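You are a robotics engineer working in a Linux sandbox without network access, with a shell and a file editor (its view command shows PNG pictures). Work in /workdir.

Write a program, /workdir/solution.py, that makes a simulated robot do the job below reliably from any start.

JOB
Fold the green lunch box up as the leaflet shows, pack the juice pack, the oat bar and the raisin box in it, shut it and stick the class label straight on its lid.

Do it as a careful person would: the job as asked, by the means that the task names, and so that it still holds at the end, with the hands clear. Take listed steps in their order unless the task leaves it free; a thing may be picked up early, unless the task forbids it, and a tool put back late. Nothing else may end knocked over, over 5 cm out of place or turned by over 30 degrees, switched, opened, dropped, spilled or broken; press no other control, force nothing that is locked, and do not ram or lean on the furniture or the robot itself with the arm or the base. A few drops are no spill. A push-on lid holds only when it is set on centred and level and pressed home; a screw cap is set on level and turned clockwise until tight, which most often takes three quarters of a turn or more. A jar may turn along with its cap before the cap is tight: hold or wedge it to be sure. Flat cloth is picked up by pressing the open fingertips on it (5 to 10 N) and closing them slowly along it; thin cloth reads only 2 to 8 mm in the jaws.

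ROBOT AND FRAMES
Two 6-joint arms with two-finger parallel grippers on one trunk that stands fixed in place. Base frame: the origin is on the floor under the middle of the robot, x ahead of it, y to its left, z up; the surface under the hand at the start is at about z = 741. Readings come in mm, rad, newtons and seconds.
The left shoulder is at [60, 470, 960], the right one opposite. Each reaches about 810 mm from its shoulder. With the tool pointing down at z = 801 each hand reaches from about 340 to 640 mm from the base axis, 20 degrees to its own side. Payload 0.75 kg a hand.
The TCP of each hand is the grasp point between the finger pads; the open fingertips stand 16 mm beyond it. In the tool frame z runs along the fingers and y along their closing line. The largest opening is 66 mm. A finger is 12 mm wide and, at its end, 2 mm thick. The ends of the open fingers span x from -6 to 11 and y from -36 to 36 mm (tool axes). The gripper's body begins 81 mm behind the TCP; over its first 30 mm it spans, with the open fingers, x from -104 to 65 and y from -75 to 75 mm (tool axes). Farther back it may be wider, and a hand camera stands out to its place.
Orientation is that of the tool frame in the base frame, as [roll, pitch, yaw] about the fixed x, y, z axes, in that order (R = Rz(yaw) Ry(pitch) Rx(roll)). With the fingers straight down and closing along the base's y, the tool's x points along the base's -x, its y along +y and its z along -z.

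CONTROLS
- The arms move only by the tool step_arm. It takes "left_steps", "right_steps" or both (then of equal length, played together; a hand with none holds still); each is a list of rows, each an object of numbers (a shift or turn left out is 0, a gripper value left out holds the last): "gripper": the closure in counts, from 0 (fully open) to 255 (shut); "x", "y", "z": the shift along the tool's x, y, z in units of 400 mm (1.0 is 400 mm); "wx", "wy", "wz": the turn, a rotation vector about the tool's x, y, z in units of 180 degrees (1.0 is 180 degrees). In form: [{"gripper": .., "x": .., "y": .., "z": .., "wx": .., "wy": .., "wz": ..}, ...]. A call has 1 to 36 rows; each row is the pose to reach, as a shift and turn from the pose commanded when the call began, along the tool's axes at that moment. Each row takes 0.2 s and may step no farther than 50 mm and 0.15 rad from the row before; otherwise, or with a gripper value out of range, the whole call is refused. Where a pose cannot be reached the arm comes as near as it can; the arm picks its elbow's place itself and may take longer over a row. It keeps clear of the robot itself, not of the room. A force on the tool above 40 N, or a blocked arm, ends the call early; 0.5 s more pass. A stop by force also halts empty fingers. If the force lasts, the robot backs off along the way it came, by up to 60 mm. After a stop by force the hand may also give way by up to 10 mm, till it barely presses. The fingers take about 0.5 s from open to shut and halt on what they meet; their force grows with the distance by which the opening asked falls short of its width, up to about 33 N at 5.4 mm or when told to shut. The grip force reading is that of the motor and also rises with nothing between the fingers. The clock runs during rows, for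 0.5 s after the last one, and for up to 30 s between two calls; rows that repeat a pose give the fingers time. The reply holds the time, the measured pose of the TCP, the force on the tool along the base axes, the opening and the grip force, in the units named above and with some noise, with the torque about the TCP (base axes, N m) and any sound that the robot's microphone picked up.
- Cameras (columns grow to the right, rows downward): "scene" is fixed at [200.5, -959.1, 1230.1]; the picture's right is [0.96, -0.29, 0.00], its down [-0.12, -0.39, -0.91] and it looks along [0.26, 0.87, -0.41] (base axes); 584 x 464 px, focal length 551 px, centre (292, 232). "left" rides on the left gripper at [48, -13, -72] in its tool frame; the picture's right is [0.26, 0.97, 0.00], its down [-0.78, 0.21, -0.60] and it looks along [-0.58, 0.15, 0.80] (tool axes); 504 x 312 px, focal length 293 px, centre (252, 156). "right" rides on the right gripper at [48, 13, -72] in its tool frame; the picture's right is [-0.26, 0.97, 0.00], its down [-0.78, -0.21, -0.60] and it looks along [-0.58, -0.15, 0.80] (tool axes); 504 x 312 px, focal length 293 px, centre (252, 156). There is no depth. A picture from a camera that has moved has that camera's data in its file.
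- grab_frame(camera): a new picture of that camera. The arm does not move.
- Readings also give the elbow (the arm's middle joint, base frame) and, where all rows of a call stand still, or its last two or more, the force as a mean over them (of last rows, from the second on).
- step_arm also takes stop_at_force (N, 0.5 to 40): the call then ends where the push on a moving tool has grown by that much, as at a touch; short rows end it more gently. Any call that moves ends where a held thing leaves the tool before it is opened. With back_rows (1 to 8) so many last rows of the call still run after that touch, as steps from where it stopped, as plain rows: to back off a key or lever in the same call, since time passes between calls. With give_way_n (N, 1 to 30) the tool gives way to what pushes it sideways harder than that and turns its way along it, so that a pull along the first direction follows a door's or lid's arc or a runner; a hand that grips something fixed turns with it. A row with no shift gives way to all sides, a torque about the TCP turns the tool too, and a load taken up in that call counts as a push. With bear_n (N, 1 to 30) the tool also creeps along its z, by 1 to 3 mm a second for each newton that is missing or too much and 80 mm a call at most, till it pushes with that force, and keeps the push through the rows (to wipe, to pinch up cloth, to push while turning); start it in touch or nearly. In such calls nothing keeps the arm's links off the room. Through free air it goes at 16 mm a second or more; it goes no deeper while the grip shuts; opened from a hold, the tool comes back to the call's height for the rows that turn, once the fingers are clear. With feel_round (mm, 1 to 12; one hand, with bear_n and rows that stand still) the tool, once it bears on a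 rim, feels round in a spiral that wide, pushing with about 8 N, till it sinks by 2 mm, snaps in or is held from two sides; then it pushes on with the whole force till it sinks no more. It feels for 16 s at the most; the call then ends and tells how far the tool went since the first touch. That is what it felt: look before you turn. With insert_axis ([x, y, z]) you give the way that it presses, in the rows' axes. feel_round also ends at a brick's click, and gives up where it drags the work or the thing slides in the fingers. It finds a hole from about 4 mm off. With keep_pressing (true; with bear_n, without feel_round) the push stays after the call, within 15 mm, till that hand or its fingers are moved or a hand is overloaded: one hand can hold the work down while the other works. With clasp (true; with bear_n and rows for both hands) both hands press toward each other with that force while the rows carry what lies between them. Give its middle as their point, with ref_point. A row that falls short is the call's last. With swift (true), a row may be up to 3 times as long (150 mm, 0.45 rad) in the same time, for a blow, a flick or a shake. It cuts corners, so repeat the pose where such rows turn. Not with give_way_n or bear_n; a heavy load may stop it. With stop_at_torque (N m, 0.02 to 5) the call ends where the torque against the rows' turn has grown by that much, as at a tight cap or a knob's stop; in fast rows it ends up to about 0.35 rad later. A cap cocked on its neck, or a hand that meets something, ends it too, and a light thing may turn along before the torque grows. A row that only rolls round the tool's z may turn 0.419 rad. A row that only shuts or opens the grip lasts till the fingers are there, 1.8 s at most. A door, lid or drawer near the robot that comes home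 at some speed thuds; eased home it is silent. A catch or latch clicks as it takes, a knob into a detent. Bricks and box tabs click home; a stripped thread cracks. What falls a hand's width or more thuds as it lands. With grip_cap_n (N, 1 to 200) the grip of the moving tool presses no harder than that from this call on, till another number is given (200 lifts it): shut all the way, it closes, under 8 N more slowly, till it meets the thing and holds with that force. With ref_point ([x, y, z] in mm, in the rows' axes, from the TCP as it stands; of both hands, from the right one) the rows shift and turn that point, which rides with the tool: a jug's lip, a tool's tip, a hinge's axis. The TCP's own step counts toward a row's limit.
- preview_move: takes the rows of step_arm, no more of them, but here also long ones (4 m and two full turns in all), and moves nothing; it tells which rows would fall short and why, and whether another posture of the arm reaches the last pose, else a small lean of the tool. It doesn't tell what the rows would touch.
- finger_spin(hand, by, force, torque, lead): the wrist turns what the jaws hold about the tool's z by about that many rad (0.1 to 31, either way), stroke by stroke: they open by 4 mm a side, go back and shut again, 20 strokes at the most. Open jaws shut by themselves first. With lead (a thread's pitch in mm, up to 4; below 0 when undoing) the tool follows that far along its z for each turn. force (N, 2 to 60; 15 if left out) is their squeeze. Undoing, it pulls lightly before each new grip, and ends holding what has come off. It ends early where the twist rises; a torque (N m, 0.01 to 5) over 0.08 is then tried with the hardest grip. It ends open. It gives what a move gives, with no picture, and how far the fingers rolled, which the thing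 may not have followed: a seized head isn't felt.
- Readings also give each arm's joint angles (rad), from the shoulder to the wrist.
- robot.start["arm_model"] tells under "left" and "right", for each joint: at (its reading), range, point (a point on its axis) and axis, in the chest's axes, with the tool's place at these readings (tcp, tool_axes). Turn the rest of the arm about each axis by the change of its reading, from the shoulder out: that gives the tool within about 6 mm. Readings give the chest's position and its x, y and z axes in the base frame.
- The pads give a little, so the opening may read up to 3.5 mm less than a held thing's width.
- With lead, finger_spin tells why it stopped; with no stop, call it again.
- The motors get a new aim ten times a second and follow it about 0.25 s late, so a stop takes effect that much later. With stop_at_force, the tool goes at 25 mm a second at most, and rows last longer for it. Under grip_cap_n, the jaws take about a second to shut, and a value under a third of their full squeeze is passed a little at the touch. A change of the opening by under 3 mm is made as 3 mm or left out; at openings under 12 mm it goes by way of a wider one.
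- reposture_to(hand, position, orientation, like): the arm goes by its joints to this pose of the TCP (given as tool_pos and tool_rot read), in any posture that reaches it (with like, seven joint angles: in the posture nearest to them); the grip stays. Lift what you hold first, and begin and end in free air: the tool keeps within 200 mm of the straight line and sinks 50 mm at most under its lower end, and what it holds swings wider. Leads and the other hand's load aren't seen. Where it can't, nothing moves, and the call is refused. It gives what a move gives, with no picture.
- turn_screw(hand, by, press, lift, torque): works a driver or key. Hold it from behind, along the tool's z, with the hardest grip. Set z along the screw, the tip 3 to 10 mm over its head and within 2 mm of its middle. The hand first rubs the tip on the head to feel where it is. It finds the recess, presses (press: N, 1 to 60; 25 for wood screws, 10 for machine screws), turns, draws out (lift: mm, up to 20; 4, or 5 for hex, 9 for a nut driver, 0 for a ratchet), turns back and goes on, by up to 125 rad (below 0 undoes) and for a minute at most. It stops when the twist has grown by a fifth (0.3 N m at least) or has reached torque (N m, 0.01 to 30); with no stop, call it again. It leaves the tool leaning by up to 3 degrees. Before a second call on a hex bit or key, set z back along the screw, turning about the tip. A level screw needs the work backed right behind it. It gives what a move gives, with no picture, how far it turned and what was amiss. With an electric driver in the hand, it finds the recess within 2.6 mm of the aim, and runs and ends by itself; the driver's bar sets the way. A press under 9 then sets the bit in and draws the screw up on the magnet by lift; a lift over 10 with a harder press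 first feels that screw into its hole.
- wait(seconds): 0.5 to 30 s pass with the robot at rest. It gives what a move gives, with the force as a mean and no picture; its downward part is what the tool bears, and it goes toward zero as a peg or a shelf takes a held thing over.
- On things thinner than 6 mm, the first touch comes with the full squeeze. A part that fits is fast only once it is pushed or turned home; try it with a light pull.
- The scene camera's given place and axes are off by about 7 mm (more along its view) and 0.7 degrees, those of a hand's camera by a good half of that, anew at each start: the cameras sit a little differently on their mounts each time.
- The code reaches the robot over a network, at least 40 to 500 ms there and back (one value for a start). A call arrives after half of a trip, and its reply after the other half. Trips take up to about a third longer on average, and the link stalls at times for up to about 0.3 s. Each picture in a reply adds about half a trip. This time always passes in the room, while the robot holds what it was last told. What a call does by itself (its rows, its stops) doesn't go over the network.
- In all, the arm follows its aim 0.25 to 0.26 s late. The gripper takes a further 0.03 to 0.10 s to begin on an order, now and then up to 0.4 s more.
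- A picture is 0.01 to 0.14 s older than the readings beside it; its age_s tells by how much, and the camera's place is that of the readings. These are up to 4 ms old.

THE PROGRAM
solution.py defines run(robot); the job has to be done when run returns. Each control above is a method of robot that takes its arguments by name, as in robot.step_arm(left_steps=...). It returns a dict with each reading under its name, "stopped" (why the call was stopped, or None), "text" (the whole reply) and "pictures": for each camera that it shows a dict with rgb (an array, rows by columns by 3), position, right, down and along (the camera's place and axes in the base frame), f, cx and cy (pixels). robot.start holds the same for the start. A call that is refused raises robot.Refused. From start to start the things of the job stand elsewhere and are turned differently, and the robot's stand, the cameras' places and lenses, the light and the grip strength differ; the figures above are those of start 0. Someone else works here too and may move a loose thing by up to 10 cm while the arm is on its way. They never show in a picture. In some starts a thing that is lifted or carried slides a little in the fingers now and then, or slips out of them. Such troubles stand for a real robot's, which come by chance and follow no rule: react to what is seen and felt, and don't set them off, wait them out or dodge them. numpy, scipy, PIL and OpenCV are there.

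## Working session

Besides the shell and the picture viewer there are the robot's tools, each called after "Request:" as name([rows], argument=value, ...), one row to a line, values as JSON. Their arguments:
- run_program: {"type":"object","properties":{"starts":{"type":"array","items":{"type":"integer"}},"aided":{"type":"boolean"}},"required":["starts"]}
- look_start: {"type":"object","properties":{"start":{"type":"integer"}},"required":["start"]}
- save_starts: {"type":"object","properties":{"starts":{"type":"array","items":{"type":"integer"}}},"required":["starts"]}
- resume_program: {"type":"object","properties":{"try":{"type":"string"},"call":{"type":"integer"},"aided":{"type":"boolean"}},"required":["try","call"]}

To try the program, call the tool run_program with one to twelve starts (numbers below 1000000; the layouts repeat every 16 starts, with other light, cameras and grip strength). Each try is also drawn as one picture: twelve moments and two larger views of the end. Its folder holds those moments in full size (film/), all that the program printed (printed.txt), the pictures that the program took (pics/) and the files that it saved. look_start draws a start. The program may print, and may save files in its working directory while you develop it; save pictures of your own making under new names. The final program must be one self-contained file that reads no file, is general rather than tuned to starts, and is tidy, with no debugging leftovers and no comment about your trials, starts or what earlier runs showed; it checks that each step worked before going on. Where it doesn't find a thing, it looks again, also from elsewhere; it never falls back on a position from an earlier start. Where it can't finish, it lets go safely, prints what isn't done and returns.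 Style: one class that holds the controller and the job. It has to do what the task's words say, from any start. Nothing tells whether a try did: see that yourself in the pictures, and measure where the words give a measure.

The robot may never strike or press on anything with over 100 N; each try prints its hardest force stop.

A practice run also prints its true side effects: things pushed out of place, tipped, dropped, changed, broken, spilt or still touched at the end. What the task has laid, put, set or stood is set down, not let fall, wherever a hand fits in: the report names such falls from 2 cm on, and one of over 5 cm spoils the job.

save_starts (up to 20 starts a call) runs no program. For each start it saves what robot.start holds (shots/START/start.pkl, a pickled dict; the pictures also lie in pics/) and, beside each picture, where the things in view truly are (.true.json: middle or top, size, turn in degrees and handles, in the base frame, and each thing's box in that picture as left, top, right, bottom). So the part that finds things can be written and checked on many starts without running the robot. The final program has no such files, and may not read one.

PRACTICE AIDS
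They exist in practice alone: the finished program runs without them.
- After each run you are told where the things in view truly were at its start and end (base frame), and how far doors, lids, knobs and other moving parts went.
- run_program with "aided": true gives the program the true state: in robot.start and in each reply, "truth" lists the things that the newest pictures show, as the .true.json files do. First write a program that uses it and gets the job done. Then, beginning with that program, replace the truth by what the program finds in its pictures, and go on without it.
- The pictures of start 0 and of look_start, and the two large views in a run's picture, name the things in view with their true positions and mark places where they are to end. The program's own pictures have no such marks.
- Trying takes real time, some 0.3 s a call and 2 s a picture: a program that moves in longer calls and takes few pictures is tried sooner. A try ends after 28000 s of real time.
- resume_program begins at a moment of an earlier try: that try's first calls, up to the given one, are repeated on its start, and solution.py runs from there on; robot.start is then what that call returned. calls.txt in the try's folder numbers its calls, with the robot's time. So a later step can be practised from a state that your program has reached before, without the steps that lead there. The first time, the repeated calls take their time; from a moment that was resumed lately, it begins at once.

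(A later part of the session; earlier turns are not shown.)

```bash
cd /workdir; sed -n 1,252p dev/src/00_head.py
```

```text
"""Folds the lunch box, packs it, shuts it and labels it.

Lengths are in mm, joint angles in rad, all other angles in degrees; poses are 4x4 matrices.
The box frame lies under the middle of the floor: x along the long side, y toward the lid, z up.
"""
import contextlib
import itertools
from collections import Counter, namedtuple
from functools import partial
from types import SimpleNamespace

import cv2
import numpy as np
from numpy.linalg import inv, norm
from scipy.ndimage import distance_transform_edt
from scipy.sparse import csgraph, csr_matrix
from scipy.spatial import ConvexHull, cKDTree
from scipy.spatial.transform import Rotation

X, Y, Z = np.eye(3)
ORIGIN = np.zeros(3)


def vec(*values):
    return np.array(values, float)


def unit(v):
    return v / np.maximum(norm(v, axis=-1, keepdims=True), 1e-12)


def sin(degrees):
    return np.sin(np.radians(degrees))


def cos(degrees):
    return np.cos(np.radians(degrees))


def polar(radius, degrees):
    return radius * vec(cos(degrees), sin(degrees))


def wrap(angle, period=360):
    return (angle + period / 2) % period - period / 2


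def bearing(v):
    return np.degrees(np.arctan2(v[1], v[0]))


def shift(v):
    pose = np.eye(4)
    pose[:3, 3] = v
    return pose


def turn(axis, degrees=1.0, about=ORIGIN):
    pose = np.eye(4)
    pose[:3, :3] = cv2.Rodrigues(np.radians(degrees) * axis)[0]
    pose[:3, 3] = about - pose[:3, :3] @ about
    return pose


def frame(origin, z, y):
    """The pose with this origin and z axis whose y axis is as near to y as can be."""
    z = unit(z)
    y = unit(y - z * (y @ z))
    pose = shift(origin)
    pose[:3, :3] = np.c_[np.cross(y, z), y, z]
    return pose


def apply(pose, points):
    return points @ pose[:3, :3].T + pose[:3, 3]


def standing(places, height):
    """The level poses at places (x, y, yaw)."""
    poses = np.tile(np.eye(4), (len(places), 1, 1))
    poses[:, :2, 0], poses[:, :2, 1] = polar(1, places[:, 2]).T, polar(1, places[:, 2] + 90).T
    poses[:, :2, 3], poses[:, 2, 3] = places[:, :2], height
    return poses


def turn_between(a, b):
    """Rotation vector (degrees, in the axes of a) that takes pose a to pose b."""
    return np.degrees(cv2.Rodrigues(a[:3, :3].T @ b[:3, :3])[0].ravel())


def blend(a, b, share):
    pose = a @ turn(turn_between(a, b), share)
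    pose[:3, 3] += share * (b[:3, 3] - a[:3, 3])
    return pose


def corners(xs, ys, zs):
    return np.array(list(itertools.product(xs, ys, zs)), float)


def spread(low, high, spacing):
    return np.linspace(low, high, int(np.ceil(abs(high - low) / spacing)) + 1)


def through(*keys, spacing=6.0):
    """Rows of numbers that run through the key rows in even steps."""
    keys = np.array(keys, float)
    return np.vstack([keys[:1]] + [np.linspace(a, b, int(np.abs(b - a).max() / spacing) + 2)[1:] for a, b in zip(keys, keys[1:])])


def thinned(points, spacing):
    return points[np.unique(np.round(points / spacing) @ (1e8, 1e4, 1), return_index=True)[1]]


def solid(points, spacing=12.0):
    """A convex body: its corners, its bounding planes and a cloud of points on its surface."""
    hull = ConvexHull(points)
    cloud = []
    for a, b, c in points[hull.simplices]:
        n = int(np.ceil(max(norm(b - a), norm(c - a), norm(c - b)) / spacing))
        i, j = np.triu_indices(n + 1)
        cloud.append(a + np.outer(i, b - a) / n + np.outer(n - j, c - a) / n)
    return SimpleNamespace(corners=points, planes=np.unique(hull.equations.round(3), axis=0),
                           cloud=thinned(np.vstack([points] + cloud), 0.7 * spacing))


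def block(size):
    return solid(corners(*np.outer(size, (-0.5, 0.5))))


def choices(**options):
    """All combinations of the options, those of the earliest values first."""
    picks = sorted(itertools.product(*(range(len(v)) for v in options.values())), key=sum)
    return [{name: values[i] for (name, values), i in zip(options.items(), pick)} for pick in picks]


# The arms.
HANDS = ('left', 'right')
SHOULDER = {'left': vec(60.1, 470, 960.1), 'right': vec(60.1, -470, 960.1)}
JOINT_SIGN = {'left': vec(-1, 1, 1, -1, 1, -1), 'right': np.ones(6)}
UPPER_ARM, ELBOW_OFFSET, FOREARM, HAND = 305.8, 0.1962, 300.0, 199.8
JOINT_LOW = vec(-2.2, -1.7, 0.42, -2.98, -1.77, -2.98)
JOINT_HIGH = vec(2.2, 1.2, 3.0, 2.98, 2.15, 2.98)
SOFTNESS = vec(0, 2.89, 2.03, 15, 10, 40) / 1e6
JOINT_AXES = (2, 1, 1, 2, 1, 2)
PARKED = vec(0, -0.9, 2.45, 0, 1.0, 0)
OPEN = 66.0
TIP = vec(2.5, 0, 16)
GENTLE_GRIP, FULL_GRIP = 5.5, 200
MOUNT = {hand: turn(Z, skew) @ frame(vec(50, 0, -73), vec(-0.597, 0, 0.802), -X) for hand, skew in zip(HANDS, (-15, 15))}

# The blank, lying flat: panel -> (parent, direction away from the crease, crease's distance, outline for x >= 0).
CARD = 3.0
LID_TOP = 60.0
SETTING_TIME = 8
MIDDLE_PANELS = {
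    'floor': (None, Y, 0, [(97, -54), (97, 54)]),
    'front': ('floor', -Y, 54, [(0, -101), (5.5, -102.5), (9.5, -106.5), (11, -112.7), (96.5, -112.7), (96.5, -54)]),
    'back': ('floor', Y, 54, [(96.5, 54), (96.5, 113.3)]),
    'lid': ('back', Y, 112, [(88.5, 112), (88.5, 218.5)]),
    'flap': ('lid', Y, 216.5, [(82.8, 216.5), (82.6, 254.1), (77, 264.9), (65.8, 271.3)]),
}
SIDE_PANELS = {
    'front ear': ('front', X, 95, [(95, -110.6), (120.7, -109.1), (145.7, -95), (145.8, -61.5), (141, -56.7), (95, -58.1)]),
    'back ear': ('back', X, 95, [(95, 58.1), (141, 56.7), (145.8, 61.5), (145.7, 95), (120.7, 109.1), (95, 110.6)]),
    'outer': ('floor', X, 98.2, [(98.2, -56), (158, -55.3), (158, 55.3), (98.2, 56)]),
    'top': ('outer', X, 156.2, [(156.2, -51.5), (163, -51.3), (163, 51.3), (156.2, 51.5)]),
    'inner': ('top', X, 163, [(163, -51.3), (221, -48.2), (221, 48.2), (163, 51.3)]),
    'wing': ('lid', X, 87, [(87, 115.1), (102.1, 120.5), (112.3, 128), (122.8, 139), (136.9, 160.6), (136.9, 194.8), (87, 212.7)]),
}
SIDES = {'left': -1, 'right': 1}
LOCKED = {'front': 89, 'back': 89, 'front ear': 90, 'back ear': 90, 'outer': 90, 'top': 81, 'inner': 98}
INNER, OUTER = 1, -1

# The sizes of the food.
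FOOD = {'juice pack': vec(45, 78, 30), 'raisin box': vec(42, 60, 18), 'oat bar': vec(32, 84, 17)}

# The label lies on the feeder, its header toward +y; the leaflet leans back toward +x.
LABEL = corners((-30, 30), (-40, 40), (0,))
FEEDER = corners((-60, 60), (-17, 102), (-75, 0))
LEAFLET = np.array([(0, 190, 0), (0, -190, 0), (155, -190, 268), (155, 190, 268)], float)

# What things look like from above: patches (half width, lowest y, highest y, colour), painted in turn. The first is the ground.
GREY, CREAM, WHITE = (128, 128, 128), (240, 232, 200), (240, 240, 240)
PRINTS = {
    'juice pack': [(34, -50, 50, GREY), (22.5, -39, 39, (240, 130, 40)), (16, 24, 38, (60, 55, 45)), (16, 3, 18, (245, 185, 140)),
                   (18.5, -29, -3, CREAM), (6, -25, -10, (245, 175, 70))],
    'raisin box': [(32, -41, 41, GREY), (21, -30, 30, (120, 45, 150)), (21, 23, 30, (200, 185, 205)), (17.5, -5, 16.5, CREAM),
                   (17, -17, -11, (175, 140, 190))],
    'oat bar': [(27, -53, 50, GREY), (16, -42, 42, (30, 95, 180)), (16, 25, 42, WHITE), (7, 0, 22, (165, 190, 220)), (11.5, -30, -5, CREAM)],
    'feeder': [(48, -8, 58, (80, 80, 85)), (30, -40, 40, WHITE), (30, 20.5, 40, (90, 185, 100))],
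    'label': [(40, -48, 48, (70, 140, 80)), (30, -40, 40, WHITE), (30, 20.5, 40, (90, 185, 100))],
}
HEIGHTS = {**{name: size[2] for name, size in FOOD.items()}, 'feeder': -FEEDER[0, 2], 'label': LID_TOP}

# The estimate: the box's place on the table, its creases, then a block of errors for each camera.
BOX_X, BOX_Y, TABLE, YAW, TIPPED = range(5)
PLACE = [BOX_X, BOX_Y, YAW]
CREASES = slice(5, 21)
BLOCK = {'left': 21, 'right': 34, 'scene': 47}
STATES = 60

# A stroke of one hand. plan(**variant) gives its legs, each a list of (pose, opening) waypoints, and act(legs, **variant)
# runs them. The hand may meet the moving panels and the things it is touching; the points in support must lie on the table,
# and those in swept must be free for the card to pass (both in the box frame). Its subject is looked at once more before it begins.
# It can be made only where the stroke that it comes after can be made too.
Stroke = namedtuple('Stroke', 'name plan act variants moving touching support swept hands subject after',
                    defaults=((), (), ORIGIN[None], ORIGIN[None], HANDS, 'box', None))

# What the fingers hold, its pose in the tool frame, and a maker of the stroke that puts it down again.
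Load = namedtuple('Load', 'name body pose put_back')


class Setback(Exception):
    """A step did not go as it should."""


class Slipped(Setback):
    """What the fingers held has left them."""


class LunchBoxJob:
    """The controller of both arms, what is known of the scene, and the steps of the job."""

    def __init__(self, robot):
        self.robot = robot
        self.reply = robot.start
        self.random = np.random.default_rng(0)
        self.aim = {hand: self.read_joints(hand) for hand in HANDS}
        self.command = {hand: self.read_pose(hand) for hand in HANDS}
        self.friction = {hand: np.zeros(6) for hand in HANDS}
        self.opening = {hand: OPEN for hand in HANDS}
        self.hand = 'left'
        self.workers = list(HANDS)
        self.load = None
        self.push = 0.0
        self.adrift = set()
        self.clicks = 0
        self.done = set()
        self.tries, self.setbacks = Counter(), 0
        self.build_robot()
        self.build_blank()
        self.things = {}
        self.middle, self.on_table, self.table = None, [], None
        self.packed = {}
        self.casts = {camera: [] for camera in BLOCK}
        self.state = np.zeros(STATES)
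        self.state[TABLE] = 741
        arm = [2.0] * 6 + [0.4] * 3 + [3.0] * 3 + [0.7]
        scene = [1e-3] * 6 + [0.7] * 3 + [6.0, 6.0, 12.0, 0.7]
        self.covariance = np.diag(np.r_[30, 30, 8, 8, 0.01, [0.3] * 16, arm, arm, scene] ** 2)
```

```bash
cd /workdir; python3 - <<'E'
import sys; sys.path.insert(0,'dev')
from ed import *
rep("""            return self.grip_legs('flap', (0.7 * lean, 271.3), 90 - lean, flip, *ways, depth=24)
""","""            edge = (0.7 * lean, 271.3) if abs(lean) < 45 else (77 * np.sign(lean), 265)
            return self.grip_legs('flap', edge, 90 - lean, flip, *ways, depth=24)
""")
rep("lean=(0, 30, -30), flip=(1, -1)), push=6","lean=(0, 30, -30, 60, -60), flip=(1, -1)), push=6")
rep("        layers, links = [None], []\n","        layers, links = [None], [np.zeros((0, 3))]\n")
E
python3 /tmp/t.py | cut -c1-200; python3 - <<'E'
exec(open('/workdir/dev/core.py').read())
r=Replay('110'); j=r.at('end')
for n,t in j.things.items(): print(n,t.pose[:3,3],bearing(t.pose[:,0]))
E
```

```text
['left', 'right'] [ 401.37 -251.53  738.81] 1655.1457979359614 45.73632314694182 74.86386659891977
['flap']
{'peak': np.float64(92.26367685305817), 'lean': 0, 'flip': 1} right 1 0.05 -8.572981436862655 [12, 17, 23, 23, 24, 30, 30, 30, 30, 30, 30, 30, 30, 23, 24, 24, 24, 28, 30, 30, 30, 30, 30, 30, 30, 30, 3
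{'peak': np.float64(92.26367685305817), 'lean': 0, 'flip': -1} right 1 0.06 -10.372539667126013 [8, 10, 11, 13, 15, 13, 12, 13, 14, 14, 15, 16, 17, 18, 18, 20, 20, 20, 21, 22, 21, 22, 23, 24, 24, 24, 
{'peak': np.float64(92.26367685305817), 'lean': 30, 'flip': 1} right 1 0.31 -29.932056108090343 [12, 18, 23, 24, 24, 30, 30, 30, 30, 30, 22, 18, 21, 17, 9, 2, 2, 8, 15, 21, 28, 30, 30, 30, 30, 30, 30,
{'peak': np.float64(92.26367685305817), 'lean': 30, 'flip': 1} right -1 0.06 -29.932056108090354 [12, 18, 23, 24, 24, 30, 30, 30, 30, 30, 22, 18, 21, 17, 9, 2, 2, 8, 15, 21, 28, 30, 30, 30, 30, 30, 30
{'peak': np.float64(92.26367685305817), 'lean': 30, 'flip': -1} right 1 0.32 -29.13540163038372 [12, 18, 23, 24, 24, 30, 30, 30, 30, 30, 22, 18, 21, 21, 19, 13, 13, 18, 23, 29, 30, 30, 30, 30, 30, 30,
{'peak': np.float64(92.26367685305817), 'lean': 30, 'flip': -1} right -1 0.07 -29.13540163038376 [12, 18, 23, 24, 24, 30, 30, 30, 30, 30, 22, 18, 21, 21, 19, 13, 13, 18, 23, 29, 30, 30, 30, 30, 30, 30
{'peak': np.float64(92.26367685305817), 'lean': 60, 'flip': 1} right 1 0.28 -28.424080148651072 [17, 22, 27, 28, 28, 30, 30, 30, 30, 30, 30, 28, 23, 22, 23, 22, 22, 26, 28, 30, 30, 30, 30, 30, 30, 30,
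{'peak': np.float64(92.26367685305817), 'lean': 60, 'flip': 1} right -1 0.16 -28.424080148651083 [17, 22, 27, 28, 28, 30, 30, 30, 30, 30, 30, 28, 23, 22, 23, 22, 22, 26, 28, 30, 30, 30, 30, 30, 30, 30
{'peak': np.float64(92.26367685305817), 'lean': 60, 'flip': -1} right 1 0.26 -29.44055163078424 [17, 22, 27, 28, 28, 30, 30, 30, 30, 30, 30, 28, 23, 22, 23, 22, 22, 26, 28, 30, 30, 30, 30, 30, 30, 30,
{'peak': np.float64(92.26367685305817), 'lean': 60, 'flip': -1} right -1 0.15 -29.440551630784253 [17, 22, 27, 28, 28, 30, 30, 30, 30, 30, 30, 28, 23, 22, 23, 22, 22, 26, 28, 30, 30, 30, 30, 30, 30, 3
leaflet [ 767.79 -109.34  739.2 ] -13.272620089647404
feeder [624.21 239.35 814.2 ] -86.50000000000003
```

```bash
cd /workdir; python3 dev/build.py 101_start4 s766 <<'E'
def test(j):
    j.watch=('shut',)
    j.state=j.bent(j.locked_creases())
    free = ~np.isin(range(STATES), [j.panels[name].index for name in j.locked_creases()])
    j.covariance = j.covariance * np.outer(free, free) + np.diag(~free)
    j.run()
E
cat dev/src/70_pack.py
```

```text
resume 101_start4 766
    # ---- Packing ----

    @staticmethod
    def hold_on(name, pitch):
        """Where the fingertips hold a piece of food, in its own frame: they close across it, and the hand leans toward its -y end."""
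        top = FOOD[name][2] / 2
        return frame(vec(0, 6 * sin(pitch), max(top - 17, 5.5 - top)), vec(0, sin(pitch), -cos(pitch)), X)

    def holds(self, name):
        return np.abs(self.width() - FOOD[name][::2]).min() < 6

    def taking(self, name, hand, pitch, rolls=(0,)):
        """A piece of food that is taken askew lines up with the jaws."""
        width, hold, taken_from = FOOD[name][0], self.hold_on(name, pitch), self.things[name].pose[:3, 3]

        def plan(roll, skew, end):
            held = self.things[name].pose @ turn(Z, end + skew) @ shift(0.3 * width * abs(sin(roll)) * Z) @ turn(Y, roll) @ hold
            return dict(enter=[self.at_tip(held @ shift(-back * Z), min(width + 26 + abs(skew), OPEN)) for back in (90, 35, 0)],
                        grip=[self.at_tip(held, 0)], leave=[self.at_tip(shift(height * Z) @ held, 0) for height in (12, 45)])

        def act(legs, **_):
            self.move(legs['enter'], stride=15)
            self.move(legs['grip'], stride=OPEN, dwell=12, grip_cap_n=GENTLE_GRIP)
            self.move(legs['leave'], stride=12)
            if not self.holds(name):
                raise Setback(f'the fingers missed the {name}')
            self.load = Load(name, self.things.pop(name).body, shift(TIP) @ inv(hold), lambda: self.setting_aside(name, hand, pitch, taken_from))

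        skews = (0, 12, -12, 24, -24)[:2 + len(rolls)]
        return Stroke(f'take the {name}', plan, act, choices(roll=rolls, skew=skews, end=(0, 180)), touching=[name], hands=[hand], subject=name)

    def laying(self, name, hand, pitch):
        """The juice and the raisins go to the ends, with the hand tilted away from the wall, and the bar between them.

        Each is led up to the back wall, so that the flap finds room in front of it.
        """
        size = FOOD[name]

        def plan(x):
            tilt = 11 * np.sign(x) * (abs(x) > 30)
            place = vec(x, 48 - size[1] / 2, CARD + (size[2] + size[0] * abs(sin(tilt))) / 2)

            def at(way, opening):
                return self.at_tip(self.footing() @ shift(place + way) @ turn(-Y, tilt) @ self.hold_on(name, pitch), opening)

            down = [(-x / 4, -16, 85), (-x / 8, 2, 64), (-x / 10, 2, 45)]
            return dict(enter=[at(way, 0) for way in down + [(0, 9, 6), ORIGIN]],
                        leave=[at(way, size[0] + 8) for way in [ORIGIN] + down[::-1]])

        def act(legs, x):
            self.put_down(name, legs, self.footing() @ shift(vec(x, 46 - size[1] / 2, size[2] / 2)))
            self.recheck(name)
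            self.review()
            self.count_in(name)

        places = [x for x in (51, -51) if all(x * other < 0 for other in self.packed.values())]
        return Stroke(f'pack the {name}', plan, act, choices(x=places or [-self.packed['juice pack'] / 20]), touching=[name], hands=[hand])

    def pack(self, name):
        self.seek(name)
        ways = itertools.product(HANDS, (19, 15, 24))
        if not self.count_in(name) and not self.carry([(self.taking(name, *way), self.laying(name, *way)) for way in ways]):
            self.set_aside(name)

    def carry(self, pairs, may_shift=True):
        """Of pairs of strokes that take a thing and put it down, makes one. False if the thing is out of reach."""
        strokes = [put._replace(after=take) for take, put in pairs if self.choose(take._replace(moving=self.panels))]
        if strokes:
            self.perform(*strokes, may_shift=may_shift)
        return bool(strokes)

    def put_down(self, name, legs, pose):
        if not self.holds(name):
            raise Slipped(f'the {name} has left the fingers')
        self.move(legs['enter'], stride=12, dwell=1)
        self.move(legs['leave'][:1], stride=OPEN, dwell=3, grip_cap_n=FULL_GRIP)
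        self.load, self.things[name] = None, SimpleNamespace(body=block(FOOD[name]), pose=pose)
        self.move(legs['leave'], stride=15)

    def setting_aside(self, name, hand, pitch, origin):
        """Sets a piece of food down within easy reach, as far from the middle of the work as the table allows."""
        size = FOOD[name]
        body = block(size)
        places = np.array([(*(SHOULDER[hand][:2] + polar(r, a)), a + (-45 if pitch > 0 else 135)) for r in range(260, 590, 20) for a in range(-90, 91, 3)])
        merit = norm(places[:, :2] - self.middle[:2], axis=1) - 0.5 * norm(places[:, :2] - SHOULDER[self.nearest_hand(origin)][:2], axis=1)
        poses = standing(places[np.argsort(-merit)], self.state[TABLE] + size[2] / 2)
        others = self.cloud(self.room_bodies([name]) + self.box_bodies())
        free = (pose for pose in poses[self.overlap(poses, body.corners / 2) > 0] if self.gap([(body, pose)], others, 40) > 36)

        def plan(pose):
            held = pose @ self.hold_on(name, pitch)
            return dict(enter=[self.at_tip(shift(height * Z) @ held, 0) for height in (45, 0)],
                        leave=[self.at_tip(shift(height * Z) @ held, size[0] + 20) for height in (0, 80)])

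        def act(legs, pose):
            self.put_down(name, legs, pose)

        return Stroke(f'set the {name} aside', plan, act, choices(pose=list(itertools.islice(free, 60))), touching=[name], hands=[hand], subject=None)

    def set_aside(self, name):
        self.seek(name)
        ways = itertools.product(HANDS, (-19, -5, 19, -32, -45))
        if not self.carry([(self.taking(name, *way, (0, 14, -14)), self.setting_aside(name, *way, self.things[name].pose[:3, 3])) for way in ways], may_shift=False):
            raise Setback(f'the {name} is out of reach')

    def feel_table(self, place):
        """Touches down at a place. If the table reaches that far, it is known from then on."""
        def plan(pitch, heading):
            pose = shift(place) @ turn(Z, heading) @ frame(ORIGIN, vec(sin(pitch), 0, -cos(pitch)), Y)
            return dict(enter=[self.at_tip(shift(height * Z) @ pose, 0) for height in (70, 20, 0)])

        def bears(waypoint, push):
            self.move([waypoint], dwell=2, push=push)
            return push + self.held_up(waypoint) / self.softness() > 8

        def act(legs, **_):
            self.move(legs['enter'][:2], stride=15)
            try:
                self.move(legs['enter'][2:], stride=5)
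                found = any(bears(legs['enter'][-1], push) for push in (6, 12, 18))
            except Setback:
                found = True
            self.move(legs['enter'][:1])
            if found:
                self.widen_table([place + 25 * unit(self.middle - place)])
            return found

        stroke = Stroke('feel the table', plan, act, choices(pitch=(0, 20), heading=range(0, 360, 60)), subject=None)
        return self.choose(stroke) and self.perform(stroke, may_shift=False)

    def widen_table(self, points):
        self.on_table += list(points)
        self.table = ConvexHull(np.array(self.on_table)[:, :2]).equations - (0, 0, 25)

    def make_room(self):
        """Feels how far the table goes on beyond the food, and sets the food down there."""
        ways = {name: self.things[name].pose[:3, 3] - self.middle for name in FOOD if name in self.things}
        if ways and not self.tries['feel the table']:
            for aside in (0, 14, -14, 28, -28):
                any(self.feel_table(self.middle + (*polar(reach, bearing(sum(ways.values())) + aside), 0)) for reach in (620, 540))
        for name in sorted(ways, key=lambda name: -norm(ways[name])):
            self.tries[f'clear the {name} away'] += name not in self.done
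            if name not in self.done and self.tries[f'clear the {name} away'] < 5:
                self.set_aside(name)
            self.done.add(name)
        self.done.add('room')

    def moving_along(self, stroke):
        """A stroke that takes the whole box along need keep clear of it only as the hand goes in."""
        panels = self.cloud(self.box_bodies())
        variants = [variant for variant in stroke.variants
                    if all(self.gap(self.hand_bodies('left', pose), panels) > 1 for pose, _ in stroke.plan(**variant)['enter'])]
        return stroke._replace(variants=variants, moving=self.panels)

    def count_in(self, name):
        """Counts a piece of food as packed if it was last seen inside the box."""
        x, y, _ = apply(inv(self.footing()), self.things[name].pose[:3, 3])
        if abs(x) < 85 and abs(y) < 45:
            self.packed[name] = x
            del self.things[name]
        return name in self.packed
```

Request:
resume_program(try="101_start4", call=766, aided=true)

```text
start 4: the program ran to its end; ended at 2197 s after 278 calls; force stops 3, the hardest at 52 N; side effects: none; picture: runs/111_start4/film.png
truly, at the start (base frame, mm): green lunch box middle [355.0, -97.0, 744.0], turned -100.0 degrees; juice pack middle [627.0, -315.0, 758.0], turned 110.0 degrees; green lunch box inside top [359.0, -98.0, 746.0], turned -100.0 degrees; oat bar middle [361.0, -508.0, 751.0], turned -81.0 degrees; raisin box middle [355.0, -367.0, 752.0], turned -63.0 degrees; class label middle [623.0, 246.0, 818.0], turned -86.0 degrees; green lunch box left outer wall middle [377.0, 29.0, 744.0], turned to -0.0 degrees (shut 90.0, open 0.0); green lunch box left wall top middle [382.0, 60.0, 744.0], turned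 to 0.0 degrees (shut 90.0, open 0.0); green lunch box left front ear middle [295.0, 33.0, 744.0], turned to -0.0 degrees (shut 90.0, open 0.0); green lunch box left inner wall middle [387.0, 92.0, 744.0], turned to 0.0 degrees (shut 90.0, open 0.0); green lunch box right inner wall middle [323.0, -286.0, 744.0], turned to 0.0 degrees (shut 90.0, open 0.0); green lunch box right wall top middle [329.0, -255.0, 744.0], turned to 0.0 degrees (shut 90.0, open 0.0); green lunch box left back ear middle [456.0, 6.0, 744.0], turned to 0.0 degrees (shut 90.0, open 0.0); green lunch box right outer wall middle [334.0, -223.0, 744.0], turned to -0.0 degrees (shut 90.0, open 0.0); green lunch box front wall middle [274.0, -83.0, 744.0], turned to -0.0 degrees (shut 90.0, open 0.0); green lunch box right back ear middle [416.0, -228.0, 744.0], turned to 0.0 degrees (shut 90.0, open 0.0)
truly, at the end (base frame, mm): class label middle [690.0, 272.0, 818.0], turned -132.0 degrees
truly, parts that move: green lunch box left outer wall turns from 90 (shut) to 0 (open) degrees: -0 at the start, -1.3 to 90.9 on the way, 89.6 at the end; green lunch box left wall top turns from 90 (shut) to 0 (open) degrees: 0 at the start, -0.1 to 96 on the way, 83.3 at the end; green lunch box left front ear turns from 90 (shut) to 0 (open) degrees: -0 at the start, -15.8 to 139.2 on the way, 89.5 at the end; green lunch box left inner wall turns from 90 (shut) to 0 (open) degrees: 0 at the start, 0 to 98.9 on the way, 96 at the end; green lunch box right inner wall turns from 90 (shut) to 0 (open) degrees: 0 at the start, 0 to 120.7 on the way, 101.8 at the end; green lunch box right wall top turns from 90 (shut) to 0 (open) degrees: 0 at the start, 0 to 79.4 on the way, 77.3 at the end; green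 lunch box left back ear turns from 90 (shut) to 0 (open) degrees: 0 at the start, -1.3 to 128.8 on the way, 89.5 at the end; green lunch box right outer wall turns from 90 (shut) to 0 (open) degrees: -0 at the start, -7.7 to 91.2 on the way, 89.7 at the end
```

```bash
cd /workdir; N=90 dev/o.sh XXXX
```

```text
# 111_start4
obs0 769 sr ok 107/127 mv 9 1 lid:3 | d[-4.8 -2.5  3.6] 1.1 t0 lid=0 fl=-1 lt=83 li=96 rt=77 ri=102 rw=83
DO 766 t1621 fold flap r 100 0 1 @398 -256 -143 r400/-176
obs1 780 srr ok 126/154 mv 18 -1 lw:86 | d[-4.5 -0.8  3.6] -0.0 t0 ba=90 lid=1 lt=83 li=96 lw=84 rt=77 ri=102
  = 782 t1649 w66.0 p0 box -4 -1 0 0 fr=91 ba=90 fl=55 lfe=90 lbe=90 lo=90 lt=83 li=96 lw=84 rfe=90 rbe=90 ro=90 rt=77 ri=102 rw=83
obs2 785 sr ok 66/73 mv 2 -0  | d[-5.2 -3.1  3.6] 0.4 t0 ba=90 lid=1 lt=83 li=96 lw=84 rt=77 ri=102
DO 782 t1654 shut lid r 0 0 1 @410 -273 -144 r401/-174
  > 789 t1660 w56.1 p0 box -5 -3 0 0 lid=4 fl=68
  > 791 t1662 w56.4 p0 box -5 -3 0 0 lid=7 fl=89
  > 793 t1664 w50.6 p0 box -5 -3 0 0 lid=10 fl=107
  > 795 t1665 w41.6 p0 box -5 -3 0 0 fl=112
  > 797 t1667 w41.4 p0 box -5 -3 0 0 lid=16
  > 799 t1668 w41.9 p7 box -5 -3 0 0 lid=18 fl=114
  > 801 t1670 w41.6 p7 box -5 -3 0 0 lid=26
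  > 803 t1672 w42.1 p7 box -5 -3 0 0 lid=39 lw=87 rw=87
  ! 804 stopped in row 5 (right hand): the held thing left the tool
  > 805 t1675 w30.4 p0 box -4 -4 0 0 lid=51 fl=120
  > 809 t1678 w37.7 p7 box -5 -3 0 0 lid=55 fl=116
  > 813 t1681 w38.2 p10 box -5 -3 0 0 lid=64 fl=114
  > 815 t1683 w42.1 p10 box -6 -3 0 0 lid=67 fl=104
  > 817 t1685 w41.9 p10 box -6 -3 0 0 lid=73 fl=102
  > 819 t1687 w41.9 p10 box -6 -3 0 0 lid=80 fl=99 lw=89
  > 821 t1689 w41.9 p10 box -6 -3 0 0 lid=87 fl=92 rw=89
obs3 831 srr ok 144/150 mv 4 -1  | d[-5.3  0.9  3.7] 1.0 t0 ba=91 lt=83 li=96 lw=89 rt=77 ri=102 rw=89
  = 833 t1705 w65.5 p0 box -5 1 1 0
obs4 841 sr ok 32/34 mv 0 -0  | ba=91 lid=89 lt=83 li=96 rt=77 ri=102 rw=89
DO 837 t1727 drag box r 28 225 @408 -270 -145 r402/-175
obs5 849 srr ok 117/127 mv 23 4  | lid=91 fl=88 lt=83 li=96 lw=89 rt=77 ri=102 rw=89
find1 853 feeder 50 0.56 FAIL
  ! 857 left hand out of reach, approached as far as the arm can: row 14 (row 14: the arm can't take that pose from th
find3 859 feeder 50 0.58 FAIL
find5 864 feeder 50 0.57 FAIL
find7 869 feeder 50 0.57 FAIL
find9 874 feeder 50 0.51 FAIL
Setback in sticking the label on: nothing stays in sight to take the label
obs6 887 sll ok 170/176 mv 4 0  | d[-2.8 -1.8  3.8] 0.4 t0 lid=91 fl=88 lt=83 li=96 lw=89 rt=77 ri=102 rw=89
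find12 893 feeder 50 0.52 FAIL
  ! 895 stopped in row 5 (left hand): the force on the tool passed its limit at 40 N (the readings are from after the 
  ! 896 stopped in row 4 (left hand): the force on the tool passed its limit at 40 N (the readings are from after the 
find13 899 feeder 70 0.54 FAIL
find14 901 feeder 70 0.36 FAIL
find15 904 feeder 70 0.51 FAIL
  ! 905 stopped in row 3 (right hand): the force on the tool passed its limit at 52 N (the readings are from after the
Setback in sticking the label on: the feeder is not to be seen
obs7 969 srr ok 108/114 mv 3 -0  | d[-0.8 -3.7  3.8] 0.6 t0 lid=91 fl=88 lt=83 li=96 lw=89 rt=77 ri=102 rw=89
find40 976 feeder 50 0.53 FAIL
find42 981 feeder 50 0.57 FAIL
find44 986 feeder 50 0.54 FAIL
find46 991 feeder 50 0.57 FAIL
find48 996 feeder 50 0.58 FAIL
Setback in sticking the label on: nothing stays in sight to take the label
obs8 1006 sll ok 115/118 mv 2 0  | d[-1.8 -1.7  3.8] 0.5 t0 lid=91 fl=88 lt=83 li=96 lw=89 rt=77 ri=102 rw=89
find51 1012 feeder 50 0.52 FAIL
find53 1017 feeder 50 0.59 FAIL
find55 1022 feeder 50 0.55 FAIL
find57 1027 feeder 50 0.55 FAIL
find59 1032 feeder 50 0.56 FAIL
Setback in sticking the label on: nothing stays in sight to take the label
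obs9 1042 sll ok 115/119 mv 1 -0  | d[-2.3 -2.4  3.8] 0.5 t0 fr=89 lid=91 fl=88 lt=83 li=96 lw=89 rt=77 ri=102 rw=89
Not done: sticking the label on
Not done: pressing the label down
== MARK end 1044 t 2197.2 cpu 76
```

```bash
cd /workdir; cat dev/src/50_survey.py; cat dev/pv.py; python3 dev/pv.py 111 3 0.8 853 856 859 893 899 904
```

```text
    # ---- Finding the things ----

    def wake(self):
        """Raises both hands; this also tells exactly what pose they are commanded to."""
        for hand in HANDS:
            self.reposture(hand, self.read_joints(hand) - vec(0, 0.15, 0, 0, 0, 0))

    def calibrate(self, hand):
        """Looks at the blank from many postures, which shows the arm's joint offsets."""
        home, seen = bearing(SHOULDER[hand] - self.state[:3]), 0
        for spot, side, rise, distance, roll in (((0, 50), 0, 65, 330, 0), ((-120, 0), 70, 45, 200, -1.2), ((-90, 140), 160, 65, 180, -2.6),
                                                 ((110, 110), 0, 80, 170, -2.6), ((130, -50), -90, 45, 180, 0), ((-110, -80), -70, 45, 170, 1.4),
                                                 ((120, 60), 90, 70, 170, 2.6), ((-120, 70), 0, 50, 170, 1.2)):
            toward = vec(cos(home + side) * cos(rise), sin(home + side) * cos(rise), sin(rise))
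            with contextlib.suppress(Setback):
                view = self.look(apply(self.footing(), vec(*spot, 0)), toward, distance, hand=hand, roll=roll)
                seen += self.observe([view], scales=(8, 5, 2.5, 1, 1)) or not seen and self.find_box([view, self.snap('scene')])
        if seen < 4:
            raise Setback('the blank cannot be made out')

    def coverage(self, view, sums, points, poses):
        """For each pose of the points, the votes within their outline; sums holds the votes added up along each row."""
        pixels = np.float32(self.project(view, points @ poses[:, :3, :3].transpose(0, 2, 1) + poses[:, None, :3, 3]) + (0.5, 1))
        top, bottom = np.clip([pixels[..., 1].min(1), pixels[..., 1].max(1)], 0, len(sums) - 1)
        rows = np.linspace(top, bottom, 129)[1::2]
        (x0, y0), (x1, y1) = (pixels[:, ends].T[:, :, None] for ends in np.triu_indices(len(points), 1))
        share = (rows - y0) / np.where(y0 == y1, 1e-6, y1 - y0)
        columns, crossed = np.clip(x0 + share * (x1 - x0), 0, sums.shape[1] - 1), np.abs(share - 0.5) <= 0.5
        right = columns.max(0, where=crossed, initial=0)
        left = np.minimum(columns.min(0, where=crossed, initial=np.inf), right)
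        return (self.sample(sums, np.dstack([right, rows])) - self.sample(sums, np.dstack([left, rows]))).mean(0) * (bottom - top)

    def locate(self, clues, guess, spans):
        """The level pose near a guess (x, y, yaw, z) that covers most votes, and their sum. A clue is (view, votes, points)."""
        clues = [(view, np.cumsum(np.pad(np.float32(votes), 1), axis=1), points) for view, votes, points in clues]
        best = np.array([guess], float)
        for count, narrowing in [(1200, 1)] + [(200, 0.25 * 0.7 ** i) for i in range(12)]:
            trials = best[self.random.integers(len(best), size=count)] + narrowing * self.random.uniform(-1, 1, (count, 4)) * spans
            poses = standing(trials, trials[:, 3])
            scores = sum(self.coverage(*clue, poses) for clue in clues)
            best = trials[np.argsort(-scores)[:20]]
        return poses[scores.argmax()], scores.max()

    def blobs(self, view, mask, height):
        """The patches of a mask that lie near the robot if they are at this height: place, area and pixels, the largest first."""
        _, marks, sizes, middles = cv2.connectedComponentsWithStats(np.uint8(mask))
        found = []
        for i in 1 + np.flatnonzero(sizes[1:, 4] > 8):
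            place, right, below = self.on_level(view, middles[i] + [(0, 0), (1, 0), (0, 1)], height)
            if min(norm(place - shoulder) for shoulder in SHOULDER.values()) < 900:
                found.append(SimpleNamespace(place=place, area=sizes[i, 4] * norm(np.cross(right - place, below - place)), mask=marks == i))
        return sorted(found, key=lambda blob: -blob.area)

    def in_sight(self, view, height, without=()):
        """The pixels in which nothing known hides this level."""
        rows, columns = view.card.shape
        pixels = np.dstack(np.meshgrid(np.arange(1.5, columns, 4), np.arange(1.5, rows, 4)))
        points = self.on_level(view, pixels, height).reshape(-1, 3)
        covered = self.screened(view, points, without=without) | self.hidden(self.eye(view)[0][:3, 3], points, self.box_bodies(), 3)
        return cv2.resize(np.uint8(covered.reshape(pixels.shape[:2])), (columns, rows), interpolation=cv2.INTER_NEAREST) == 0

    @staticmethod
    def standing_out(image, size):
        """Votes for what is brighter than its surroundings."""
        level = np.log(image + 10)
        return np.clip((level - cv2.GaussianBlur(level, (0, 0), size)) / 0.15, -1, 1)

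    def find_leaflet(self, view):
        """Seeks a large bright board with green pictures on it."""
        paper, seen = self.wiped(view.rgb.mean(2), 31), self.in_sight(view, self.state[TABLE], self.things)
        pictures = view.card * seen * (paper > np.percentile(paper, 70))
        if (pictures > 0.2).sum() < 100:
            return False
        level = np.median(paper[pictures > 0.2])
        votes = self.standing_out(paper, 6) + 3 * pictures + np.clip(4 * (paper / level - 0.8), -1, 0) - 0.05
        clues = [(view, np.where(seen, votes, -0.2), LEAFLET)]
        pose, _ = max((self.locate(clues, (*(self.state[:2] + polar(350, a)), a, self.state[TABLE]), (130, 130, 45, 0))
                       for a in range(-120, 121, 30)), key=lambda fit: fit[1])
        self.things['leaflet'] = SimpleNamespace(body=solid(np.vstack([LEAFLET - 8 * X, LEAFLET * (1.2, 1, 0)]) * (1, 1.05, 1), 14), pose=pose)
        return True

    @staticmethod
    def wiped(image, size):
        """The image with dark print up to this size wiped off it."""
        return cv2.morphologyEx(image, cv2.MORPH_CLOSE, cv2.getStructuringElement(cv2.MORPH_ELLIPSE, [int(size / 2) * 2 + 1] * 2))

    @staticmethod
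    def nearest_hand(place):
        return min(HANDS, key=lambda hand: norm(place - SHOULDER[hand]))

    def find(self, view, name, near, reach):
        """Notes where the view shows a thing, if it does. Less of it need show where it is known to be."""
        likeness, pose = self.glimpse(view, name, near, reach)
        known = name in self.things and norm((self.things[name].pose - pose)[:2, 3]) < 8
        if likeness < (0.4 if known else 0.62):
            return False
        if name in FOOD:
            self.things[name] = SimpleNamespace(body=block(FOOD[name]), pose=shift(-FOOD[name][2] / 2 * Z) @ pose)
        else:
            self.things[name] = SimpleNamespace(body=solid(np.vstack([FEEDER, LABEL])), pose=pose)
        return True

    def seek(self, name):
        """Looks for a thing with a hand camera: where it was, where a picture hints at it, and then farther and farther round."""
        places = [self.under(self.things.pop(name).pose)] if name in self.things else []
        places.append(self.under(self.glimpse(self.snap('scene'), name, self.middle, 550)[1]))
        round_about = [self.middle + (*polar(radius, a), 0) for radius, step in ((220, 60), (400, 24)) for a in range(0, 360, step)]
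        places += sorted((place for place in round_about if self.gap(self.room_bodies(FOOD), place[None] + 70 * Z) > 20),
                         key=lambda place: norm(place - places[0]))
        tried = []
        while places and len(tried) < 30:
            place = places.pop(0)
            tried.append(place)
            with contextlib.suppress(Setback):
                view = self.look(place + 40 * Z, Z, 290, hand=self.nearest_hand(place))
                if self.find(view, name, place, 70):
                    return
                likeness, pose = self.glimpse(view, name, place, 300)
                if likeness > 0.4 and norm(tried - self.under(pose), axis=1).min() > 50:
                    places.insert(0, self.under(pose))
        raise Setback(f'the {name} is not to be seen')

    def survey(self):
        """Finds all things, and takes the table to be the area that they span."""
        self.wake()
        view = self.snap('scene')
        self.find_box([view])
        self.find_leaflet(view)
        for hand in HANDS:
            self.park(hand)
        view = self.snap('scene')
        self.find_box([view])
        self.find_leaflet(view)
        self.middle = self.state[:3].copy()
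        self.seek('feeder')
        for name in FOOD:
            self.find(view, name, self.middle, 550)
        self.workers = [hand for hand in HANDS if norm(self.middle - SHOULDER[hand]) < 830]
        for hand in self.workers:
            self.calibrate(hand)
        self.find_leaflet(view)
        self.middle = self.state[:3].copy()
        for name in [*FOOD, 'feeder']:
            self.seek(name)
        self.widen_table(np.vstack([apply(pose, body.corners) for body, pose in self.room_bodies()[1:] + self.box_bodies()[:1]]))

    @staticmethod
    def painted(name, xs, ys, flank):
        """A thing's print on a grid, with the side that shows beside it as far as flank."""
        ground, top, *details = [(*patch, ORIGIN) for patch in PRINTS[name]]
        sides = [(*top[:3], 0.7 * vec(*top[3]), share * flank) for share in (1, 0.5)]
        image = np.zeros((len(ys), len(xs), 3)) + ground[3]
        for half, low, high, colour, (x, y, _) in sides + [top] + details:
            inside = np.minimum.outer(np.minimum(ys - y - low, high - ys + y), half - np.abs(xs - x))
            image += np.clip(inside / max(xs[1] - xs[0], 3) + 0.5, 0, 1)[..., None] * (colour - image)
        return np.float32(image)

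    def match_print(self, view, name, top, reach, step):
        """The best likeness of a thing's print within reach of a pose of its top, without turning it, and the pose there."""
        half, low, high, _ = PRINTS[name][0]
        xs, ys, margin = np.arange(-half, half, step), np.arange(low, high, step), int(reach / step)
        eye = apply(inv(top), self.eye(view)[0][:3, 3])
        cells = corners((0, 20), (0, 20), (0,))
        warp = cv2.getPerspectiveTransform(np.float32(self.project(view, apply(top, cells * step + (-half, low, 0)))),
                                           np.float32(cells[:, :2] + margin))
        images = (cv2.warpPerspective(view.rgb, warp, (len(xs) + 2 * margin, len(ys) + 2 * margin)),
                  self.painted(name, xs, ys, FOOD.get(name, ORIGIN)[2] * eye / eye[2]))
        images = [cv2.transform(image, np.eye(3) - (1 if name in FOOD else 0.85) / 3) for image in images]
        strength = cv2.matchTemplate(*images, cv2.TM_CCOEFF) / cv2.matchTemplate(images[1], images[1], cv2.TM_CCOEFF)
        likeness = cv2.matchTemplate(*images, cv2.TM_CCOEFF_NORMED) * np.abs(strength) / np.hypot(strength, 0.1)
        _, best, _, place = cv2.minMaxLoc(likeness)
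        return best, top @ shift(step * vec(place[0] - margin, place[1] - margin, 0))

    def glimpse(self, view, name, near, reach):
        """The likeness and the pose of the top of what looks most like a thing, standing on the level of near and within reach of it."""
        top = shift(near + HEIGHTS[name] * Z)
        for span, step, yaws in ((reach, 3, np.arange(0, 360, 12)), (12, 1, np.arange(-8, 9, 2)), (2, 0.5, np.arange(-1, 1.1, 0.5))):
            likeness, top = max((self.match_print(view, name, top @ turn(Z, yaw), span, step) for yaw in yaws), key=lambda fit: fit[0])
        return likeness, top

    def under(self, pose):
        """The place on the table under a pose."""
        return np.r_[pose[:2, 3], self.state[TABLE]]

    def find_box(self, views):
        """Tries the box at every turn on the largest green patch of the first view."""
        for blob in self.blobs(views[0], views[0].vote > 0, self.state[TABLE])[:1]:
            self.loosen(slide=60, bend=0)
            guesses = []
            for yaw in range(0, 360, 40):
                self.state = self.search(views, self.placed((*blob.place[:2], yaw)), 200, np.arange(-15, 16, 10))
                guesses.append(self.fit(views, self.state, (8, 5, 2.5), self.panels)[0])
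            self.state = self.placed(max(guesses, key=lambda guess: self.likeness(views, guess))[PLACE])
        return self.observe(views)

# pv.py run cols scale n... : logged pictures by call number -> /tmp/m.png ; optional crop x0,y0,x1,y1 in CROP
import sys,glob,os,cv2,numpy as np
d=min(glob.glob(f'/workdir/runs/{sys.argv[1]}*'),key=len); cols=int(sys.argv[2]); k=float(sys.argv[3])
F=sorted(glob.glob(d+'/pics/*.png'),key=lambda f:int(f.split('/')[-1].split('_')[0])); K=[int(l.split()[0]) for l in open(d+'/calls.txt') if 'grab_frame' in l]
ims=[]
for n in map(int,sys.argv[4:]):
    n=min(K[-len(F):],key=lambda m:abs(m-n)); im=cv2.imread(F[K.index(n)-len(K)])
    if os.environ.get('CROP') and im.shape[0]>400: x0,y0,x1,y1=map(int,os.environ['CROP'].split(',')); im=im[y0:y1,x0:x1]
    im=cv2.resize(im,None,fx=k,fy=k,interpolation=cv2.INTER_CUBIC if k>1 else cv2.INTER_AREA); cv2.putText(im,str(n),(2,12),0,.45,(0,255,255),1); ims.append(im)
h=max(i.shape[0] for i in ims);w=max(i.shape[1] for i in ims)
W=np.zeros((h*((len(ims)+cols-1)//cols),w*min(cols,len(ims)),3),np.uint8)
for k,i in enumerate(ims): W[h*(k//cols):][:i.shape[0],w*(k%cols):][:,:i.shape[1]]=i
cv2.imwrite('/tmp/m.png',W)
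```

View /tmp/m.png

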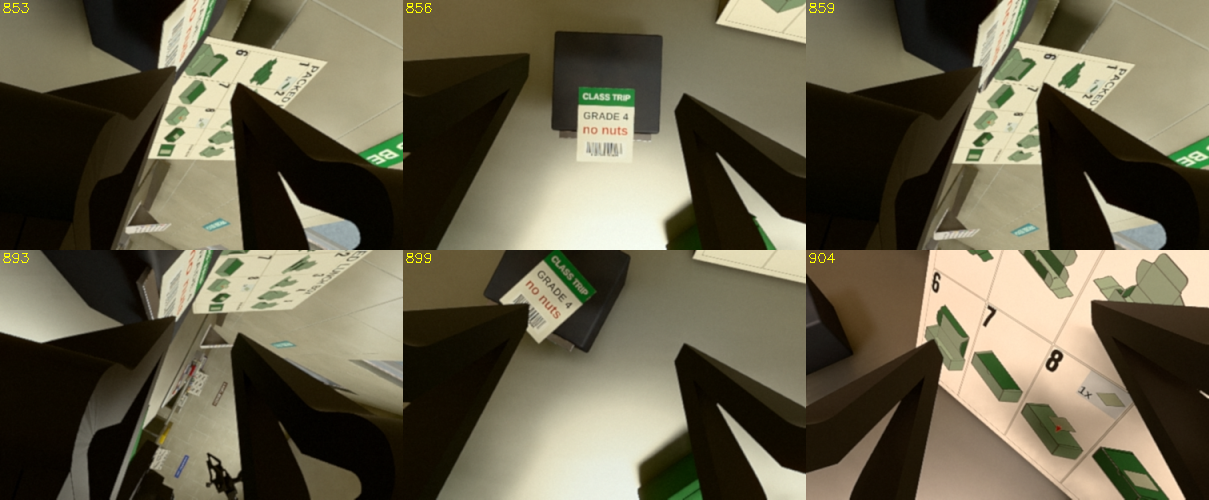

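```bash
cd /workdir; sed -n '893,906p' runs/111_start4/calls.txt | cut -c1-220; python3 - <<'E'
exec(open('/workdir/dev/core.py').read())
r=Replay('111')
for k in (0,1,2,3,11,12,13,14,15):
    f=r.log['finds'][k]; print(k,f['view'],f['near'],f['reach'],f['truth'] and (f['truth']['centre'],f['truth']['yaw']), list(pickle.loads(f['things'])))
E
```

```text
893 1844.5 s grab_frame
894 1845.0 s grab_frame
895 1848.2 s step_arm
896 1849.7 s step_arm
897 1855.5 s step_arm
898 1856.5 s reposture_to
899 1856.7 s grab_frame
900 1859.5 s step_arm
901 1859.7 s grab_frame
902 1867.2 s step_arm
903 1873.2 s step_arm
904 1873.4 s grab_frame
905 1875.6 s step_arm
906 1881.4 s step_arm
0 (837, 'left') [624.21 239.35 738.82] 70 ([623.0, 246.0, 818.0], -86.0) ['leaflet']
1 (853, 'left') [622.2  239.61 738.88] 50 ([623.0, 246.0, 818.0], -86.0) ['leaflet', 'feeder']
2 (856, 'left') [622.2  239.61 738.88] 70 ([623.0, 246.0, 818.0], -86.0) ['leaflet']
3 (859, 'left') [622.7  239.65 738.88] 50 ([623.0, 246.0, 818.0], -86.0) ['leaflet', 'feeder']
11 (891, 'left') [682.57 260.15 738.7 ] 70 ([682.0, 267.0, 818.0], -126.0) ['leaflet']
12 (893, 'left') [683.19 258.46 738.7 ] 50 ([682.0, 267.0, 818.0], -126.0) ['leaflet', 'feeder']
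13 (899, 'left') [623.   196.42 739.2 ] 70 ([690.0, 272.0, 818.0], -132.0) ['leaflet']
14 (901, 'left') [720.76  61.86 739.2 ] 70 ([690.0, 272.0, 818.0], -132.0) ['leaflet']
15 (904, 'right') [828.56 -45.78 738.7 ] 70 ([690.0, 272.0, 818.0], -132.0) ['leaflet']
```

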